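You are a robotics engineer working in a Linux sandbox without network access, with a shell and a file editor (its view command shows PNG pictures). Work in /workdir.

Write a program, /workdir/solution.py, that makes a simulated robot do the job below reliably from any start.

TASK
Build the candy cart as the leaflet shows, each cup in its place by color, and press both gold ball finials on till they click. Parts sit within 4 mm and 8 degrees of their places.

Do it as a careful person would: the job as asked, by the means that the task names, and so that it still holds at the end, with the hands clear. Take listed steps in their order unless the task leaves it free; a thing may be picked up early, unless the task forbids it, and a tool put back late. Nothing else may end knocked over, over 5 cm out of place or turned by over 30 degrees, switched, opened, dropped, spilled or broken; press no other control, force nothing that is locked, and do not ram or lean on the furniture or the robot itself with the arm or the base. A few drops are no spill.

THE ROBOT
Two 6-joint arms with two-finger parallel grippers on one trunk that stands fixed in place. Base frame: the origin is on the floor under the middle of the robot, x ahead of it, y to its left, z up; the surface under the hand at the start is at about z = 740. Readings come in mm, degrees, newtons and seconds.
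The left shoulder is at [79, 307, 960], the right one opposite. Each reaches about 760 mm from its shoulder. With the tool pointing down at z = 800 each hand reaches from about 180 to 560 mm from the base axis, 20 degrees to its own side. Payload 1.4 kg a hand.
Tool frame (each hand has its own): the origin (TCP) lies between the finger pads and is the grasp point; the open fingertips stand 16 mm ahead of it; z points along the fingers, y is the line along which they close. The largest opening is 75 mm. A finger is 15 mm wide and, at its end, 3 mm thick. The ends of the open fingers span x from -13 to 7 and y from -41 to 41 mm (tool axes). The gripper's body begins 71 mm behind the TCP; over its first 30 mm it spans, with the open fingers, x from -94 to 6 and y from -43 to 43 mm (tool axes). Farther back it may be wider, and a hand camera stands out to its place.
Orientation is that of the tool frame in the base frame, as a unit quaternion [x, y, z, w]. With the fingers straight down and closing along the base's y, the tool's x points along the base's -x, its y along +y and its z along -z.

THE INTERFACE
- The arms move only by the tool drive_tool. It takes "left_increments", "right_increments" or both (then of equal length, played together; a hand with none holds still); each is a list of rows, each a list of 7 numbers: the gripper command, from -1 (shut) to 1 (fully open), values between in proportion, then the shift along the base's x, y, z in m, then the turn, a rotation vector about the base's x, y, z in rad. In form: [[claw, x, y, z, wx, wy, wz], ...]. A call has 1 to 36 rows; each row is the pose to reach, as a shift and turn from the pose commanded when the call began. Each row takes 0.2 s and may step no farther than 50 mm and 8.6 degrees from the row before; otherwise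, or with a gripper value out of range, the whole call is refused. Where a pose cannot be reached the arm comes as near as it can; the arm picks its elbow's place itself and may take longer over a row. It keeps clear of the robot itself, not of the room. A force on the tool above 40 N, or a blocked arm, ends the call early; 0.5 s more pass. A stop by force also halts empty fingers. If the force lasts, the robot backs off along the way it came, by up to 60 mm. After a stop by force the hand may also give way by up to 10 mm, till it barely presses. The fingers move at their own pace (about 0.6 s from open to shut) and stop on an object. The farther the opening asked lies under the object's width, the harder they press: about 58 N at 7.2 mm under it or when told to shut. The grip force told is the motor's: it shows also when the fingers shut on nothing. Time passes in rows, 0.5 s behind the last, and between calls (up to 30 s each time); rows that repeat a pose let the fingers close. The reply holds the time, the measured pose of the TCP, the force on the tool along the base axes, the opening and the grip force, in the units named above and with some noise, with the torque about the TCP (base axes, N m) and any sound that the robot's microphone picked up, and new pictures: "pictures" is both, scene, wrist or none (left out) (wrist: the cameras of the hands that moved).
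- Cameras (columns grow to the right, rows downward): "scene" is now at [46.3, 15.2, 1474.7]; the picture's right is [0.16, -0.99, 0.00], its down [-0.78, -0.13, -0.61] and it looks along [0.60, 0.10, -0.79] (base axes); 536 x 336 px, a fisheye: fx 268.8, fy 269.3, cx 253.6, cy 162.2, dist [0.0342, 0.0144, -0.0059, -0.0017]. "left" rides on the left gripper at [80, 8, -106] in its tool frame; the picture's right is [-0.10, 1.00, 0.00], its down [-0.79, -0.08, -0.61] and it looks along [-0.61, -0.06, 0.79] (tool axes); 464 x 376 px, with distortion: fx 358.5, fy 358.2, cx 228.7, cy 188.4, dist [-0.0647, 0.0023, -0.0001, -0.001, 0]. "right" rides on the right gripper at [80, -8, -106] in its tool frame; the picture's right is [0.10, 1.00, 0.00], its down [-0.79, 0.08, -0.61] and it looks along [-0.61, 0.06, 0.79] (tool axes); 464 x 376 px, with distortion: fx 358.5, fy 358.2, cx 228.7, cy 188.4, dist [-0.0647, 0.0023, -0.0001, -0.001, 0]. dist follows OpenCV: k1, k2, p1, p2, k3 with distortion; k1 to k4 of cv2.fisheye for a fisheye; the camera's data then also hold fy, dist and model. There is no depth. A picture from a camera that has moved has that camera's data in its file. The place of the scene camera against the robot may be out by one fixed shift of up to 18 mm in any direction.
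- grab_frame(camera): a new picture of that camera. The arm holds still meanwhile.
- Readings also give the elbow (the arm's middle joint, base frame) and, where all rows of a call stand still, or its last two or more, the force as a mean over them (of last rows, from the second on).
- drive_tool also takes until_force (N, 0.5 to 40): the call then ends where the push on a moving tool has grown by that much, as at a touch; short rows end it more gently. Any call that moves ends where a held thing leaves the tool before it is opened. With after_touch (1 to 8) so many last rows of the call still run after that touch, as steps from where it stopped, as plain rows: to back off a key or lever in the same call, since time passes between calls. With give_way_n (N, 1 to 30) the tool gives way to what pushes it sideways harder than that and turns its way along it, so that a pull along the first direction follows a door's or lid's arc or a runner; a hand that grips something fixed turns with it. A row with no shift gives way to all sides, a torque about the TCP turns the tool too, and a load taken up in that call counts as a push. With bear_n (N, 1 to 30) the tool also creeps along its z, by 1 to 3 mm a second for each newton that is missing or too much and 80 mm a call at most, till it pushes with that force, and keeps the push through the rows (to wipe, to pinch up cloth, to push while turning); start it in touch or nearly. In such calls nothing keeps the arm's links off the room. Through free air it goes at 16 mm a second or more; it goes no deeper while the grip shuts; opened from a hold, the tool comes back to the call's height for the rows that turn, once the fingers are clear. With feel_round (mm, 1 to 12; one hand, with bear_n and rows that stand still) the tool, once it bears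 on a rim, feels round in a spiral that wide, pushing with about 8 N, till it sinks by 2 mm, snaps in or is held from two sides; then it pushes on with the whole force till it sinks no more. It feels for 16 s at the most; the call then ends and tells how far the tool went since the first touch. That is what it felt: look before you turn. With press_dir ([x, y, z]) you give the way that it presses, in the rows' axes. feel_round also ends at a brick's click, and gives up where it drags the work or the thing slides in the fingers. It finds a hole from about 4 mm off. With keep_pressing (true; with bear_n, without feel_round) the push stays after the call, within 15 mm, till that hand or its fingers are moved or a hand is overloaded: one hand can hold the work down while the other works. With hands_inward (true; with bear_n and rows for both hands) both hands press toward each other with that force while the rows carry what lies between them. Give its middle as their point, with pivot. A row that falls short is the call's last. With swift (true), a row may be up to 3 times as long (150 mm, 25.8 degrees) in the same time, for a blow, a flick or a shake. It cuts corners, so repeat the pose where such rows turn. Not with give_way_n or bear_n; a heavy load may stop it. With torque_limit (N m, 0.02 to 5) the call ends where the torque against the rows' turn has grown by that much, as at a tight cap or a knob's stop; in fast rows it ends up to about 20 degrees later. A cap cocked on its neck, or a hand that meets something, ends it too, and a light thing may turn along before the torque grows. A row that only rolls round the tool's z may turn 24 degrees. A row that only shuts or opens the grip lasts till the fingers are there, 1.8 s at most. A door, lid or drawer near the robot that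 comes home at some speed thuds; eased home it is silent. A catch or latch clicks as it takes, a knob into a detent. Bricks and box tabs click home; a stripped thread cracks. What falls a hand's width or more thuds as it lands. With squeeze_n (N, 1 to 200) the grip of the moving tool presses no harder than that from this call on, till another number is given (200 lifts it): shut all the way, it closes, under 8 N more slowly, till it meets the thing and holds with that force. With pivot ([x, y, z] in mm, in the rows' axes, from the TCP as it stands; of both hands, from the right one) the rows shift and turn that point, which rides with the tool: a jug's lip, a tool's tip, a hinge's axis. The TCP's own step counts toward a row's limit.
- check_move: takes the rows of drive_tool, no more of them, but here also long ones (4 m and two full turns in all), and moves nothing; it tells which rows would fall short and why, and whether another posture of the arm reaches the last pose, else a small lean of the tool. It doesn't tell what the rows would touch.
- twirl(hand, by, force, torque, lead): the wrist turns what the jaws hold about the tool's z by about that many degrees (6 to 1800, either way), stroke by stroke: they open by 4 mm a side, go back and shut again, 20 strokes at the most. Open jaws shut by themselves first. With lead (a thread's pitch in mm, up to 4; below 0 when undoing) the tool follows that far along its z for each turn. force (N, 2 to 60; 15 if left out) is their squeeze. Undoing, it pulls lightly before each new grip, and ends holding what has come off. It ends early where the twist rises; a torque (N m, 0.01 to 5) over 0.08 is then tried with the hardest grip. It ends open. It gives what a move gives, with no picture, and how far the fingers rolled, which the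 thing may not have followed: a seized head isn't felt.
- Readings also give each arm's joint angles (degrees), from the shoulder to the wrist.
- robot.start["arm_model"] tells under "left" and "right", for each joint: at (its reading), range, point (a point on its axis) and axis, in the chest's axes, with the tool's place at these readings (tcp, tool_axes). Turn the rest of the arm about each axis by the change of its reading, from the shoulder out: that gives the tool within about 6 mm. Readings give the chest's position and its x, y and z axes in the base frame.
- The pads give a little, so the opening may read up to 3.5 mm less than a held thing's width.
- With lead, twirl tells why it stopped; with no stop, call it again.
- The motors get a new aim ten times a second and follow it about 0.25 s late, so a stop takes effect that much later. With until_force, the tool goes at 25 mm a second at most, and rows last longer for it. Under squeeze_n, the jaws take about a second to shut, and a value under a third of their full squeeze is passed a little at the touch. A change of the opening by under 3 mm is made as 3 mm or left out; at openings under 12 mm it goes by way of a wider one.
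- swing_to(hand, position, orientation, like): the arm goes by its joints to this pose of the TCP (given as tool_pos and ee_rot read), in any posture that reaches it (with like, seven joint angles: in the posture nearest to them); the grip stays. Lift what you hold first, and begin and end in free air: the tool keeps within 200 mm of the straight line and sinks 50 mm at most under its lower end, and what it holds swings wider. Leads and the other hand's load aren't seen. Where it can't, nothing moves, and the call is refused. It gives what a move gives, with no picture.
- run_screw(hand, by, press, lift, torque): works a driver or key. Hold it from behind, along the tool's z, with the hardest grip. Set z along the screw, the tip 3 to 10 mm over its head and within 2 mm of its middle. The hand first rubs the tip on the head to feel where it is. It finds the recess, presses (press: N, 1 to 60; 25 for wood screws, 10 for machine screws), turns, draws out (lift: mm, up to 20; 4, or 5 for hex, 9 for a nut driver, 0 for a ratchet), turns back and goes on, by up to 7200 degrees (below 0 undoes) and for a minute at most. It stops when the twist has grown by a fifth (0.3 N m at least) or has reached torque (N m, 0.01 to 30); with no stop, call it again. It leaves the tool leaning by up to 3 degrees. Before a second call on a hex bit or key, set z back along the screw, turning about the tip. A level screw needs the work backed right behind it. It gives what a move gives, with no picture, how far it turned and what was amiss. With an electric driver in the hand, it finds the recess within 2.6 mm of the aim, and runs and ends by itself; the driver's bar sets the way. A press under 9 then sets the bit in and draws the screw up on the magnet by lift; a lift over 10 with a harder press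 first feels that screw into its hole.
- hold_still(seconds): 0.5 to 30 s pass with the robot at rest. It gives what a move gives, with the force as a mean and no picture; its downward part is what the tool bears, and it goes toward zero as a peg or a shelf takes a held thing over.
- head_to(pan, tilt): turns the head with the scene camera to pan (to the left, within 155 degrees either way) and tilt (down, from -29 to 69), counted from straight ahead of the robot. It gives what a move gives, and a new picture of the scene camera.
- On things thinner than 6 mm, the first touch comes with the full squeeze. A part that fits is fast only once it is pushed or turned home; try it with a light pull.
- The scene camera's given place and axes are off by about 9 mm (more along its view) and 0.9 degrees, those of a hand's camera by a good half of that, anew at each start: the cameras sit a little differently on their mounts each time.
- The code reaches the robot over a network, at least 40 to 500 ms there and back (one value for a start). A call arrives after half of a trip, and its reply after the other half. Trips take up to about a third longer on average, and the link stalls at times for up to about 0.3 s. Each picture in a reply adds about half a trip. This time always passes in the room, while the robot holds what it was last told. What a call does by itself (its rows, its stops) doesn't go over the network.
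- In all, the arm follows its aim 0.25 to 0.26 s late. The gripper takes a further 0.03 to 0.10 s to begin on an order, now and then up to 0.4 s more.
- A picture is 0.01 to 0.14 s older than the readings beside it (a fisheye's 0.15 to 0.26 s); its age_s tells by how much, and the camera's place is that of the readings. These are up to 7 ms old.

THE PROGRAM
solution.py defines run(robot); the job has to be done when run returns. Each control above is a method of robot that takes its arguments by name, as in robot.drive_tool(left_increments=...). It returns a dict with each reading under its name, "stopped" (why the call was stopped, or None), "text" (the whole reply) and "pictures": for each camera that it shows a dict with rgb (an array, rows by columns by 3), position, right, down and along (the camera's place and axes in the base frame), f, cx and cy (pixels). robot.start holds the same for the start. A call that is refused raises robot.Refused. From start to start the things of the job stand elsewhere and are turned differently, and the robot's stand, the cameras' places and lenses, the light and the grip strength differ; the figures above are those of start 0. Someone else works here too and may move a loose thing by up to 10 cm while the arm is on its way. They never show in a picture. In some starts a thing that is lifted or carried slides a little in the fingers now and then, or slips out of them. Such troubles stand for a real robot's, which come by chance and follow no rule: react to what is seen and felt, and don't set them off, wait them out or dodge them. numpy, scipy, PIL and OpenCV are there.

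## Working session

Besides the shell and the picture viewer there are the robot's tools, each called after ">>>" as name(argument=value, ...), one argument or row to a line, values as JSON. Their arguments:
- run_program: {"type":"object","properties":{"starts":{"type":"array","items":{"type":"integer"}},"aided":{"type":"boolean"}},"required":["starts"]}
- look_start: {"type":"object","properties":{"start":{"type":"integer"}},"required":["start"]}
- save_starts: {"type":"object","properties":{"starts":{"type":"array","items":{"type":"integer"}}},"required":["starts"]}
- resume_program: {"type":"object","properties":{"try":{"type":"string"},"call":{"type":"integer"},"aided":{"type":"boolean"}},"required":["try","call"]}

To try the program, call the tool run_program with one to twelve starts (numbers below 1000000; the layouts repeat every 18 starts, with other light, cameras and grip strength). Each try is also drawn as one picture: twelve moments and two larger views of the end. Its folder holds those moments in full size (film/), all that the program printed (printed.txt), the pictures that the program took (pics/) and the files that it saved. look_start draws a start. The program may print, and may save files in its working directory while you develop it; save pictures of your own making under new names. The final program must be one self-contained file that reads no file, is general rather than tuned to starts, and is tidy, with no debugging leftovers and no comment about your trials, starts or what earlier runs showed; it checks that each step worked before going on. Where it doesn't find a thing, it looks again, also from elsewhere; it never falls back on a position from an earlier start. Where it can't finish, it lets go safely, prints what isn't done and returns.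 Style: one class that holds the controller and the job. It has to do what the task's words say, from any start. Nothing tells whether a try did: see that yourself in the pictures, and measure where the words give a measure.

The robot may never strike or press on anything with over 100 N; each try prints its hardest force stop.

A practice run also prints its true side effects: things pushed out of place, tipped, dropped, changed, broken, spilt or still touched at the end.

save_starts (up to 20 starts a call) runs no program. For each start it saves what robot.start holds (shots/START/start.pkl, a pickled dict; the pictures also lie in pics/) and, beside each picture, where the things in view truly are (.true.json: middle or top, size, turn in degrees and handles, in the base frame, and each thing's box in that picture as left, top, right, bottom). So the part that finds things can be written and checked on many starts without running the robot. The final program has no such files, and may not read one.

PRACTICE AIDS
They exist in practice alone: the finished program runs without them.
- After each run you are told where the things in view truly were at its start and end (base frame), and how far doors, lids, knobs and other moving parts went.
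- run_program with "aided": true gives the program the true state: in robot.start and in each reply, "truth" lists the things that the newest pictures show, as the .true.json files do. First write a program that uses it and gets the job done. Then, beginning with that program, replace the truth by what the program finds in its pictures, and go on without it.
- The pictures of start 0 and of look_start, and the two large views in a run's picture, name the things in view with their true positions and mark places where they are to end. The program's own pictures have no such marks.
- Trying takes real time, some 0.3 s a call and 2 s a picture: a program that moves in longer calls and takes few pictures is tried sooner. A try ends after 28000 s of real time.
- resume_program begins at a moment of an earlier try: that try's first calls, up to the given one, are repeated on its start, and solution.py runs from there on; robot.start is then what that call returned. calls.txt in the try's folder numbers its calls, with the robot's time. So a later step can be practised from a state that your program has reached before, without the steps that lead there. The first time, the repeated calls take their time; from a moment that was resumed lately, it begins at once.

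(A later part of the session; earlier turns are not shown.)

View /workdir/tmp/a.png

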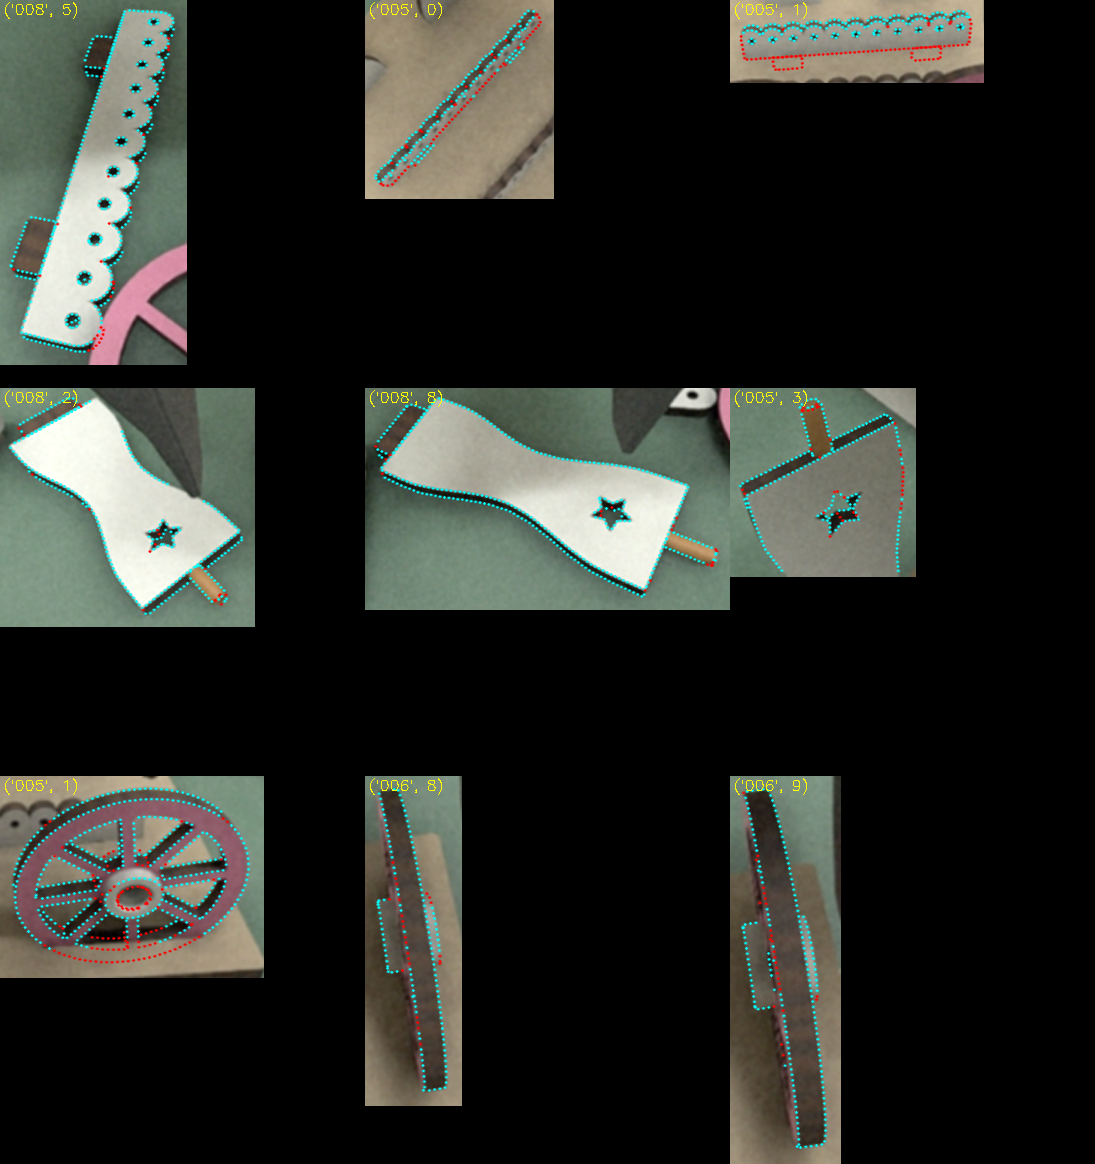

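```bash
cd /workdir && ls -la . src tmp runs && cat src/p1_math.py src/p2_mesh.py
```

```text
.:
total 40
drwxr-xr-x  8 agent agent 4096 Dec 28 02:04 .
drwxr-xr-x 22 root  root  4096 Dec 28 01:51 ..
drwxr-xr-x  2 agent agent 4096 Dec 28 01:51 pics
drwxr-xr-x  9 agent agent 4096 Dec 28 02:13 runs
drwxr-xr-x 20 agent agent 4096 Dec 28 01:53 shots
-rw-r--r--  1 agent agent 7602 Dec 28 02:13 solution.py
drwxr-xr-x  2 agent agent 4096 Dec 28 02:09 src
drwxr-xr-x  3 agent agent 4096 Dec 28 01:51 start0
drwxr-xr-x  2 agent agent 4096 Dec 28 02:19 tmp

runs:
total 36
drwxr-xr-x 9 agent agent 4096 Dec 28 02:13 .
drwxr-xr-x 8 agent agent 4096 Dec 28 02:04 ..
drwxr-xr-x 3 agent agent 4096 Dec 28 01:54 002_start1
drwxr-xr-x 4 agent agent 4096 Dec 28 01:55 003_start0
drwxr-xr-x 4 agent agent 4096 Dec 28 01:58 004_start0
drwxr-xr-x 4 agent agent 4096 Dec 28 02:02 005_start4
drwxr-xr-x 4 agent agent 4096 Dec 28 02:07 006_start4
drwxr-xr-x 4 agent agent 4096 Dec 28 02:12 007_start4
drwxr-xr-x 4 agent agent 4096 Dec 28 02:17 008_start4

src:
total 28
drwxr-xr-x 2 agent agent  4096 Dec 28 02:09 .
drwxr-xr-x 8 agent agent  4096 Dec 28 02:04 ..
-rw-r--r-- 1 agent agent  2870 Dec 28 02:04 p1_math.py
-rw-r--r-- 1 agent agent  3872 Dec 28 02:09 p2_mesh.py
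-rw-r--r-- 1 agent agent 11742 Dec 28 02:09 p3_vision.py

tmp:
total 3772
drwxr-xr-x 2 agent agent    4096 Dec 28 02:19 .
drwxr-xr-x 8 agent agent    4096 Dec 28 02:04 ..
-rw-r--r-- 1 agent agent    1363 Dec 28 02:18 P_deck.pkl
-rw-r--r-- 1 agent agent     350 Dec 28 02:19 P_rail.pkl
-rw-r--r-- 1 agent agent     686 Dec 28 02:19 P_upright.pkl
-rw-r--r-- 1 agent agent     313 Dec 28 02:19 P_wheel.pkl
-rw-r--r-- 1 agent agent  650867 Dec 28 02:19 a.png
-rw-r--r-- 1 agent agent 3111774 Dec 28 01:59 b.png
-rw-r--r-- 1 agent agent    5567 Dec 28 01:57 base0.py
-rw-r--r-- 1 agent agent    5318 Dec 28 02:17 deckposes.pkl
-rw-r--r-- 1 agent agent    4488 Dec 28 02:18 deckposes2.pkl
-rw-r--r-- 1 agent agent    5499 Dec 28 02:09 dev.py
-rw-r--r-- 1 agent agent    1876 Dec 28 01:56 kin.py
-rw-r--r-- 1 agent agent    1032 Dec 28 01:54 lib.py
-rw-r--r-- 1 agent agent    1118 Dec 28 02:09 m_deck.py
-rw-r--r-- 1 agent agent    2042 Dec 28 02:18 m_deck2.py
-rw-r--r-- 1 agent agent    4366 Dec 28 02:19 m_parts.py
-rw-r--r-- 1 agent agent     565 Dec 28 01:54 mont.py
-rw-r--r-- 1 agent agent    1117 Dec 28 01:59 show.py
-rw-r--r-- 1 agent agent     697 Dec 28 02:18 t.py
-rw-r--r-- 1 agent agent     697 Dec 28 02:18 zoom.py
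import itertools
from types import SimpleNamespace

import cv2
import numpy as np
from scipy.sparse import coo_matrix
from scipy.sparse.csgraph import connected_components
from scipy.spatial.transform import Rotation

# ---------------------------------------------------------------- rigid motions (mm, degrees)

X, Y, Z = np.eye(3)
norm, inv = np.linalg.norm, np.linalg.inv


def unit(v):
    v = np.asarray(v, float)
    return v / np.maximum(norm(v, axis=-1, keepdims=True), 1e-12)


def skew(v):
    return np.array([[0, -v[2], v[1]], [v[2], 0, -v[0]], [-v[1], v[0], 0.0]])


def pose(position=(0, 0, 0), rotation=None):
    frame = np.eye(4)
    frame[:3, 3] = position
    if rotation is not None:
        frame[:3, :3] = rotation
    return frame


def shift(x=0.0, y=0.0, z=0.0):
    return pose((x, y, z))


def turn(axis, degrees=None):
    """A turn about an axis; without degrees, the axis is a rotation vector in radians."""
    size = np.sqrt(np.dot(axis, axis))
    angle = size if degrees is None else np.radians(degrees)
    k = skew(np.divide(axis, max(size, 1e-12)))
    return pose(rotation=np.eye(3) + np.sin(angle) * k + (1 - np.cos(angle)) * k @ k)


def turn_vector(frame):
    r = frame[:3, :3]
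    v = np.array([r[2, 1] - r[1, 2], r[0, 2] - r[2, 0], r[1, 0] - r[0, 1]]) / 2
    sine, cosine = np.sqrt(v @ v), (np.trace(r) - 1) / 2
    if cosine < -0.99:
        return Rotation.from_matrix(r).as_rotvec()
    return v * (np.arctan2(sine, cosine) / sine if sine > 1e-9 else 1.0)


def moved(frame, step):
    """The frame after a step (shift, rotation vector) given in its own axes."""
    return frame @ pose(step[:3]) @ turn(step[3:])


def step_between(a, b):
    relative = inv(a) @ b
    return np.r_[relative[:3, 3], turn_vector(relative)]


def gap(a, b):
    """Distance and angle between two frames."""
    step = step_between(a, b)
    return norm(step[:3]), np.degrees(norm(step[3:]))


def carry(frame, points):
    return np.asarray(points, float) @ frame[:3, :3].T + frame[:3, 3]


def heading(frame):
    return np.degrees(np.arctan2(frame[1, 0], frame[0, 0]))


def wrap(degrees, period=360):
    return (degrees + period / 2) % period - period / 2


def aligning(a, b):
    """The smallest turn that takes direction a to direction b."""
    axis = np.cross(unit(a), unit(b))
    if norm(axis) < 1e-9:
        axis = np.cross(a, [0.3, 0.5, 0.8])
    return turn(axis, np.degrees(np.arccos(np.clip(unit(a) @ unit(b), -1, 1))))


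def spread(mm, degrees):
    """The covariance of a step with these standard deviations."""
    return np.diag(np.r_[np.broadcast_to(mm, 3), np.radians(np.broadcast_to(degrees, 3))] ** 2)


def adjoint(frame):
    """Takes a step in the axes of `frame` to the same motion in the axes of its parent."""
    r = frame[:3, :3]
    return np.block([[r, skew(frame[:3, 3]) @ r], [np.zeros((3, 3)), r]])


# ---------------------------------------------------------------- building shapes
# A face is (outlines, colour): the first outline runs anticlockwise, the others are holes.

def ring(radius, x=0.0, y=0.0, count=24, start=0, end=None):
    angles = np.radians(np.arange(count) * 360 / count if end is None else np.linspace(start, end, count))
    return np.c_[x + radius * np.cos(angles), y + radius * np.sin(angles)]


def oblong(length, width, x=0.0, y=0.0, corner=0.0):
    signs = ((1, 1), (-1, 1), (-1, -1), (1, -1))
    return np.vstack([ring(corner, x + a * (length / 2 - corner), y + b * (width / 2 - corner),
                           5 if corner else 1, 90 * k, 90 * k + 90) for k, (a, b) in enumerate(signs)])


def mirrored(half):
    """A whole outline from its right half, which runs upward."""
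    half = np.array(half, float)
    return np.vstack([half, (half[half[:, 0] > 0] * [-1, 1])[::-1]])


def at_height(outline, z):
    return np.c_[outline, np.full(len(outline), z)]


def prism(outline, low, high, colour, rim=None, holes=()):
    outlines = [np.array(outline, float)] + [np.array(hole, float)[::-1] for hole in holes]
    faces = [([at_height(o, high) for o in outlines], colour),
             ([at_height(o[::-1], low) for o in outlines], colour)]
    for o in outlines:
        for a, b in zip(o, np.roll(o, -1, axis=0)):
            faces.append(([np.array([[*a, low], [*b, low], [*b, high], [*a, high]])], rim or colour))
    return faces


def lathe(profile, colour, count=24):
    """A turned body from (radius, height) points, which run upward on its outside."""
    faces = []
    for (r0, z0), (r1, z1) in zip(profile, profile[1:]):
        a, b = at_height(ring(r0, count=count), z0), at_height(ring(r1, count=count), z1)
        if z0 == z1:
            outlines = [a, b[::-1]] if r0 > r1 else [b[::-1], a]
            faces.append((outlines[:2 if min(r0, r1) else 1], colour))
        else:
            faces += [([np.array([a[k - 1], a[k], b[k], b[k - 1]])], colour) for k in range(count)]
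    return faces


def placed(frame, faces):
    return [([carry(frame, o) for o in outlines], colour) for outlines, colour in faces]


def solid(faces):
    """Joins faces into a mesh that knows its edges and its smooth patches."""
    index, points, loops, normals, owners = {}, [], [], [], {}
    for number, (outlines, _) in enumerate(faces):
        loops.append([])
        for outline in outlines:
            loop = [index.setdefault(tuple(key), len(index)) for key in np.round(outline * 100).astype(int)]
            for k, point in zip(loop, outline):
                if k == len(points):
                    points.append(point)
            loops[-1].append(np.array(loop))
            for a, b in zip(loop, loop[1:] + loop[:1]):
                if a != b:
                    owners.setdefault((min(a, b), max(a, b)), []).append(number)
        normals.append(np.cross(outlines[0], np.roll(outlines[0], -1, axis=0)).sum(0))
    points, normals = np.array(points), unit(normals)
    colours = np.array([colour for _, colour in faces], float)
    ends = np.array(list(owners))
    sides = np.array([(o[0], o[-1]) for o in owners.values()])
    one, two = sides.T
    smooth = ((normals[one] * normals[two]).sum(1) > 0.82) & (colours[one] == colours[two]).all(1) & (one != two)
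    links = coo_matrix((np.ones(smooth.sum()), (one[smooth], two[smooth])), (len(faces),) * 2)
    return SimpleNamespace(points=points, loops=loops, normals=normals, colours=colours, ends=ends, sides=sides,
                           anchors=points[[face[0][0] for face in loops]], smooth=smooth,
                           patches=connected_components(links, directed=False)[1],
                           corners=np.concatenate([face[0] for face in loops]),
                           starts=np.cumsum([0] + [len(face[0]) for face in loops[:-1]]))
```

```bash
cd /workdir && cat src/p3_vision.py && cat tmp/dev.py
```

```text
# ---------------------------------------------------------------- fitting shapes to pictures
# A body is (mesh, frame), with the frame given in the camera's axes.

MAT = (84, 104, 87)


def make_view(picture):
    """A picture without its lens distortion, with the gradients that the edge fits need."""
    height, width = picture["rgb"].shape[:2]
    lens = np.array([[picture["f"], 0, picture["cx"]], [0, picture.get("fy", picture["f"]), picture["cy"]], [0, 0, 1.0]])
    dist = np.array(picture.get("dist", np.zeros(5)), float)
    fisheye = picture.get("model") == "fisheye"
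    f = picture["f"] * (1.15 if fisheye else 1)
    size = (int(width * 1.6), int(height * 1.45)) if fisheye else (width + 16, height + 12)
    centre = np.array([picture["cx"] / width * size[0], picture["cy"] / height * size[1]])
    pinhole = np.array([[f, 0, centre[0]], [0, f, centre[1]], [0, 0, 1.0]])
    u, v = (cv2.fisheye if fisheye else cv2).initUndistortRectifyMap(lens, dist, np.eye(3), pinhole, size, cv2.CV_32FC1)
    image = cv2.remap(picture["rgb"].astype(np.float32), u, v, cv2.INTER_CUBIC, borderMode=cv2.BORDER_REPLICATE)
    image = cv2.GaussianBlur(np.maximum(image, 0), (0, 0), 0.7)
    level = cv2.GaussianBlur(image.mean(2), (0, 0), 2.0)[..., None] + 20
    slopes = [cv2.Scharr(image, cv2.CV_32F, a, 1 - a) / 32 for a in (1, 0)]
    axes = Rotation.from_matrix(np.array([picture[k] for k in ("right", "down", "along")]).T).as_matrix()
    return SimpleNamespace(image=image, level=level, slopes=slopes, f=f, centre=centre, size=np.array(size),
                           valid=(u > 1) & (u < width - 2) & (v > 1) & (v < height - 2),
                           frame=pose(picture["position"], axes))


def project(view, points):
    return points[..., :2] / np.maximum(points[..., 2:], 1.0) * view.f + view.centre


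def rays(view, pixels):
    flat = (np.asarray(pixels, float) - view.centre) / view.f
    return np.concatenate([flat, np.ones(flat.shape[:-1] + (1,))], -1)


def pick(image, pixels):
    """Values of an image between its pixels."""
    flat = pixels.reshape(len(pixels), -1, 2).astype(np.float32)
    values = cv2.remap(image, flat, None, cv2.INTER_LINEAR, borderMode=cv2.BORDER_REPLICATE)
    return values.reshape(pixels.shape[:-1] + (-1,))


def render(view, bodies, onto=None):
    """Draws bodies: for each pixel its nearness (1 / depth) and the face seen there (0 is the bare table)."""
    if onto is None:
        onto = SimpleNamespace(near=np.zeros(view.valid.shape, np.float32), face=np.zeros(view.valid.shape, np.int32),
                               colours=np.array([MAT], float), patches=np.zeros(1, int))
    near, seen, colours, patches, firsts = onto.near.copy(), onto.face.copy(), [onto.colours], [onto.patches], []
    across, down = [((np.arange(n) - c) / view.f).astype(np.float32) for n, c in zip(view.size, view.centre)]
    for mesh, frame in bodies:
        first = sum(map(len, patches))
        firsts.append(first)
        points, normals = carry(frame, mesh.points), mesh.normals @ frame[:3, :3].T
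        offsets = (normals * carry(frame, mesh.anchors)).sum(1)
        colours.append(mesh.colours * (0.58 + 0.42 * np.maximum(normals @ view.frame[2, :3], -0.3))[:, None])
        patches.append(mesh.patches + first)
        pixels = np.c_[project(view, points), points[:, 2]]
        low, high = [op.reduceat(pixels[mesh.corners], mesh.starts) for op in (np.minimum, np.maximum)]
        boxes = np.c_[np.maximum(low[:, :2], 0), np.minimum(high[:, :2] + 2, view.size)].astype(int)
        fine = np.round(np.clip(pixels[:, :2], -3e4, 3e4) * 16).astype(np.int32)
        for k in np.flatnonzero((offsets < 0) & (low[:, 2] > 8) & (boxes[:, :2] < boxes[:, 2:]).all(1)):
            x0, y0, x1, y1 = boxes[k]
            mask = np.zeros((y1 - y0, x1 - x0), np.uint8)
            cv2.fillPoly(mask, [fine[loop] - (16 * x0, 16 * y0) for loop in mesh.loops[k]], 1, shift=4)
            a, b, c = (normals[k] / offsets[k]).tolist()
            nearness = np.minimum((a * across[x0:x1] + c) + b * down[y0:y1, None], 1 / low[k, 2])
            front = (nearness > near[y0:y1, x0:x1]) & mask.view(bool)
            near[y0:y1, x0:x1][front] = nearness[front]
            seen[y0:y1, x0:x1][front] = first + k
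    return SimpleNamespace(near=near, face=seen, colours=np.vstack(colours), patches=np.concatenate(patches), firsts=firsts)


def tinted(colours):
    """Colours with their tint enlarged, since light and shade change it least."""
    grey = colours.mean(-1, keepdims=True)
    return grey + 2.5 * (colours - grey)


def visible_edges(view, bodies, drawn, spacing):
    """Points along the edges that the drawing shows, with their normals and the step in colour expected there."""
    found = []
    for (mesh, frame), first in zip(bodies, drawn.firsts):
        points = carry(frame, mesh.points)
        front = ((mesh.normals @ frame[:3, :3].T) * carry(frame, mesh.anchors)).sum(1) < 0
        one, two = front[mesh.sides.T]
        edges = np.flatnonzero(np.where(mesh.smooth, one != two, one | two) & (points[mesh.ends, 2] > 8).all(1))
        a, b = points[mesh.ends[edges].T]
        runs = project(view, b) - project(view, a)
        lengths = np.minimum(norm(runs, axis=1), 900) + 1e-6
        marks = np.arange(spacing / 2, lengths.sum(), spacing)
        k = np.searchsorted(np.cumsum(lengths), marks)
        part = 1 - (np.cumsum(lengths)[k] - marks) / lengths[k]
        spots = a[k] + part[:, None] * (b - a)[k]
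        normals = unit(runs[k, ::-1] * [1, -1])
        beside = np.round(project(view, spots) + np.array([-1.7, 1.7])[:, None, None] * normals).astype(int)
        u, v = np.clip(beside, 0, view.size - 1).transpose(2, 0, 1)
        faces = drawn.face[v, u]
        patches, own = drawn.patches[faces], mesh.patches[mesh.sides[edges[k]].T] + first
        mine = (patches == own[0]) | (patches == own[1])
        keep = (view.valid[v, u] & (drawn.near[v, u] * (spots[:, 2] - np.where(mine, 12, 3)) < 1)).all(0)
        keep &= (patches[0] != patches[1]) & mine.any(0)
        colours = drawn.colours[faces]
        step = tinted(colours[1] - colours[0]) / (colours.mean((0, 2))[:, None] + 20)
        found.append([value[keep] for value in (spots, normals, step, edges[k], part)])
    spots, normals, step, edges, part = map(np.concatenate, zip(*found))
    return SimpleNamespace(spots=spots, normals=normals, step=step, edges=edges, part=part)


def edge_strength(view, edges, pixels):
    """How well the picture shows each edge at its row of pixels (0 to 1), and the size of the gradient there."""
    gx, gy = pick(view.slopes[0], pixels), pick(view.slopes[1], pixels)
    nx, ny = edges.normals.T[:, :, None, None]
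    across, along = tinted(gx * nx + gy * ny), tinted(gy * nx - gx * ny)
    size = np.sqrt((across ** 2).sum(2)) + 1e-6
    contrast = size / pick(view.level, pixels)[..., 0]
    agreement = (across * unit(edges.step)[:, None]).sum(2) / size
    doubt = 0.1 + 0.6 * np.exp(-(edges.step ** 2).sum(1) / 0.25)[:, None]
    straight = size ** 2 / (size ** 2 + 2 * (along ** 2).sum(2))
    return contrast ** 2 / (contrast ** 2 + 0.006) * straight * (doubt + (1 - doubt) * np.clip(agreement + 0.3, 0, 1)), size


def edge_peaks(view, edges, reach):
    """The three likeliest places of each edge along its normal: offsets in pixels, and strengths."""
    offsets = np.arange(-reach - 1, reach + 2.0)
    pixels = project(view, edges.spots)[:, None] + offsets[:, None] * edges.normals[:, None]
    strength, size = edge_strength(view, edges, pixels)
    before, here, after = size[:, :-2], size[:, 1:-1], size[:, 2:]
    strength = strength[:, 1:-1] * ((here >= before) & (here > after))
    places = offsets[1:-1] + np.clip((after - before) / (2 * np.maximum(2 * here - before - after, 1e-6)), -0.5, 0.5)
    best = np.argsort(-strength, axis=1)[:, :3]
    return np.take_along_axis(places, best, 1), np.take_along_axis(strength, best, 1)


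def edge_jacobian(view, frame, local, normals):
    """How far each edge point moves along its normal for a step of the frame."""
    points = carry(frame, local)
    slope = np.c_[normals, -(normals * points[:, :2]).sum(1) / points[:, 2]] * (view.f / points[:, 2:])
    slope = slope @ frame[:3, :3]
    return np.c_[slope, np.cross(local, slope)]


def match_weights(misses, strengths, width):
    """Shares each edge among its peaks: the mean miss and how much it counts."""
    likely = strengths * np.exp(-0.5 * (misses / width) ** 2)
    total = likely.sum(1) + 1e-9
    return (likely * misses).sum(1) / total, total / (total + 0.25)


def settle(view, edges, drawn_at, frame, guess, stiffness, reach):
    """Moves a frame till the edges, which were drawn at another frame, lie on the picture's."""
    local = carry(inv(drawn_at), edges.spots)
    edges = SimpleNamespace(spots=carry(frame, local), normals=edges.normals, step=edges.step)
    origin = project(view, edges.spots)
    places, strengths = edge_peaks(view, edges, reach)
    for width in np.geomspace(max(reach / 2, 1.2), 0.8, 4 + reach):
        now = ((project(view, carry(frame, local)) - origin) * edges.normals).sum(1)
        misses, weights = match_weights(places - now[:, None], strengths, width)
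        jacobian = edge_jacobian(view, frame, local, edges.normals)
        weighted = jacobian.T * weights / (1.5 * width) ** 2
        information = weighted @ jacobian + stiffness
        frame = moved(frame, np.linalg.solve(information, weighted @ misses + stiffness @ step_between(frame, guess)))
    off = step_between(frame, guess)
    hits = (strengths * np.exp(-0.5 * (places - now[:, None]) ** 2)).max(1)
    return SimpleNamespace(frame=frame, cov=inv(information), score=hits.mean(), count=len(hits), strain=off @ stiffness @ off)


def best_shifts(view, edges, reach, count):
    """The shifts in the picture at which the edges match best."""
    stride = 2 if reach > 8 else 1
    steps = np.arange(-(reach // stride), reach // stride + 1) * stride
    shifts = np.stack(np.meshgrid(steps, steps), -1).reshape(-1, 2)
    some = np.linspace(0, len(edges.spots) - 1, min(len(edges.spots), 130)).astype(int)
    few = SimpleNamespace(normals=edges.normals[some], step=edges.step[some])
    scores = edge_strength(view, few, project(view, edges.spots[some])[:, None] + shifts)[0].mean(0)
    table = cv2.GaussianBlur(scores.reshape(len(steps), -1), (0, 0), 0.7)
    peaks = np.flatnonzero(table == cv2.dilate(table, np.ones((5, 5))))
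    return shifts[peaks[np.argsort(-table.ravel()[peaks])[:count]]]


def fit(view, parts, guess, cov, behind=None, search=0):
    """Fits rigid parts, each a (mesh, place), whose common frame is near `guess` with covariance `cov`.

    `behind` is a drawing of everything else; `search` is how many pixels the guess may be off.
    The result holds the frame, its covariance and a score: the share of the edges that were found.
    """
    stiffness = inv(cov)
    result = SimpleNamespace(frame=guess, cov=cov, score=0.0, count=0, strain=0.0)
    for reach in (6, 4, 3) if search else (4, 3):
        frame = result.frame
        bodies = [(mesh, frame @ place) for mesh, place in parts]
        edges = visible_edges(view, bodies, render(view, bodies, behind), 3.0)
        if len(edges.spots) < 8:
            return SimpleNamespace(frame=guess, cov=cov, score=0.0, count=0, strain=0.0)
        starts = [frame]
        if reach == 6:
            depth = np.median(edges.spots[:, 2])
            starts = [shift(*(s * depth / view.f)) @ frame for s in best_shifts(view, edges, int(search), 4)]
        tries = [settle(view, edges, frame, start, guess, stiffness, reach) for start in starts]
        result = max(tries, key=lambda r: r.score - 0.004 * r.strain)
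    return result


import sys,pickle,glob,json,time,os
for _f in sorted(glob.glob('/workdir/src/p[1-3]_*.py')): exec(compile(open(_f).read(),_f,'exec'))
np.set_printoptions(precision=2,suppress=True,linewidth=170)
def load(run):
    return pickle.load(open(glob.glob(f'/workdir/runs/{run}*/log.pkl')[0],'rb'))
_c={}
def pics(run):
    if run not in _c:
        st,log=load(run); _c[run]=[r for r in log if r.get('pictures')]
    return _c[run]
def V(run,k,cam=None):
    r=pics(run)[k]; cam=cam or list(r['pictures'])[0]
    v=make_view(r['pictures'][cam]); v.reply=r; v.cam=cam
    if cam!='scene':
        v.tool=pose(r[cam+'_tool_pos'],Rotation.from_quat(r[cam+'_ee_rot']).as_matrix()); v.width=r[cam+'_width']
    return v
def grid(ims,out,cols):
    h=max(i.shape[0] for i in ims); w=max(i.shape[1] for i in ims)
    rows=(len(ims)+cols-1)//cols
    M=np.zeros((rows*h,cols*w,3),np.uint8)
    for k,i in enumerate(ims):
        M[k//cols*h:k//cols*h+i.shape[0],k%cols*w:k%cols*w+i.shape[1]]=i
    cv2.imwrite(out,M)
def bright(im,g=0.75):
    return (255*np.clip(im/np.percentile(im,99.7),0,1)**g).astype(np.uint8)
def rectify(v,frame,x0,x1,y0,y1,sc=4,step=10,cam=None):
    """plane z=0 of frame (world)"""
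    xs=np.arange(x0,x1,1/sc); ys=np.arange(y1,y0,-1/sc)
    P=np.stack([*np.meshgrid(xs,ys),np.zeros((len(ys),len(xs)))],-1)
    uv=project(v,carry((inv(v.frame)@frame) if cam is None else cam@frame,P)).astype(np.float32)
    im=np.ascontiguousarray(bright(cv2.remap(v.image,uv,None,cv2.INTER_CUBIC))[...,::-1])
    for x in range(int(np.ceil(x0/step))*step,int(x1),step):
        for y in range(int(np.ceil(y0/step))*step,int(y1),step):
            c=(int((x-x0)*sc),int((y1-y)*sc)); cv2.circle(im,c,1,(255,0,0) if x and y else (0,0,255),-1)
        if x%(2*step)==0: cv2.putText(im,str(x),(int((x-x0)*sc)-10,12),0,0.4,(0,255,255),1)
    for y in range(int(np.ceil(y0/step))*step,int(y1),step):
        if y%(2*step)==0: cv2.putText(im,str(y),(0,int((y1-y)*sc)+4),0,0.4,(0,255,255),1)
    return im
def overlay(v,bodies,behind=None,sc=2,crop=None,flip=True,text='',spacing=3):
    e=visible_edges(v,bodies,render(v,bodies,behind),spacing)
    im=np.ascontiguousarray(cv2.resize(bright(v.image),None,fx=sc,fy=sc,interpolation=cv2.INTER_CUBIC)[...,::-1])
    uv=project(v,e.spots)
    if len(uv):
        pl,stg=edge_peaks(v,e,3); hit=(stg*np.exp(-0.5*pl**2)).max(1)
        for p,h in zip(uv,hit):
            cv2.circle(im,tuple(np.round(((p+0.5)*sc-0.5)*16).astype(int)),12,(255,255,0) if h>0.35 else (0,0,255),-1,cv2.LINE_AA,4)
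        if crop is not None:
            lo=np.maximum(uv.min(0)-crop,0)*sc; hi=(uv.max(0)+crop)*sc
            im=im[int(lo[1]):int(hi[1]),int(lo[0]):int(hi[0])]
    if flip and getattr(v,'cam','')!='scene': im=im[::-1,::-1]
    im=np.ascontiguousarray(im)
    cv2.putText(im,text,(3,14),0,0.5,(0,255,255),1)
    return im
def darkmask(v,thr=0.30):
    """hide fingers: big dark component touching the bottom"""
    g=cv2.GaussianBlur(v.image,(0,0),1.5); lum=g.mean(2); sat=(g.max(2)-g.min(2))
    m=((lum<thr*np.percentile(lum,90)+12)&(sat<0.2*lum+4)).astype(np.uint8)
    m=cv2.morphologyEx(m,cv2.MORPH_OPEN,np.ones((7,7))); m[-50:]=1; m[:120]=0
    n,l=cv2.connectedComponents(m); m=(l==l[-1,200]).astype(np.uint8)
    v.valid=v.valid&~(cv2.dilate(m,np.ones((9,9)))>0)
    return v
def refine(build,P,free,obs,iters=5,sig=3.0,verbose=True):
    """obs: list of dict(view, frame(cam), behind, cov). build(P)->mesh or list of meshes"""
    P=dict(P); P0=dict(P)
    for it in range(iters):
        ms=build(P); ms=ms if isinstance(ms,list) else [ms]
        D=[]
        for k in free:
            Q=dict(P); Q[k]+=0.02; m2=build(Q); m2=m2 if isinstance(m2,list) else [m2]
            assert all(len(a.points)==len(b.points) for a,b in zip(ms,m2)),k
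            D.append([(b.points-a.points)/0.02 for a,b in zip(ms,m2)])
        n=len(free); H=np.eye(n)/sig**2; g=np.array([P0[k]-P[k] for k in free])/sig**2; back=[]; sc=[]
        for o in obs:
            v=o['view']; mi=o.get('mesh',0); m=ms[mi]; o.setdefault('guess',o['frame']); S=inv(o.get('cov',spread(20,6)))
            r=fit(v,[(m,np.eye(4))],o['frame'],o.get('cov',spread(20,6)),o.get('behind')); o['frame']=r.frame; sc.append(r.score)
            b=[(m,o['frame'])]; e=visible_edges(v,b,render(v,b,o.get('behind')),2.0)
            if len(e.spots)<8: back.append(None); continue
            pl,stg=edge_peaks(v,e,4); miss,w=match_weights(pl,stg,2.0 if it<iters-2 else 1.0)
            Jp=edge_jacobian(v,o['frame'],carry(inv(o['frame']),e.spots),e.normals)
            en=m.ends[e.edges]
            Jd=np.array([((d[mi][en[:,0]]*(1-e.part[:,None])+d[mi][en[:,1]]*e.part[:,None])*Jp[:,:3]).sum(1) for d in D]).T
            A=(Jp.T*w)@Jp+S; Bm=(Jp.T*w)@Jd; a=(Jp.T*w)@miss+S@step_between(o['frame'],o['guess'])
            H+=(Jd.T*w)@Jd-Bm.T@inv(A)@Bm; g+=(Jd.T*w)@miss-Bm.T@inv(A)@a; back.append((A,Bm,a))
        d=np.linalg.solve(H,g)
        for k,x in zip(free,d): P[k]+=x
        for o,bk in zip(obs,back):
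            if bk: o['frame']=moved(o['frame'],np.linalg.solve(bk[0],bk[2]-bk[1]@d))
    if verbose:
        print('scores',np.round(sc,2)); print(' '.join(f'{k}={P[k]:.2f}({s:.2f})' for k,s in zip(free,np.sqrt(np.diag(inv(H))))))
    return P
WOOD=(215,175,120); BURNT=(60,45,40); DOWEL=(215,150,95); GOLD=(215,170,60); WHITE=(215,210,205); PINK=(215,115,150); MDF=(175,145,115)
UPX=turn(X,90)   # outline (x,z), thickness along -y
UPY=turn(Z,90)@turn(X,90)  # outline (y,z), thickness along x
```

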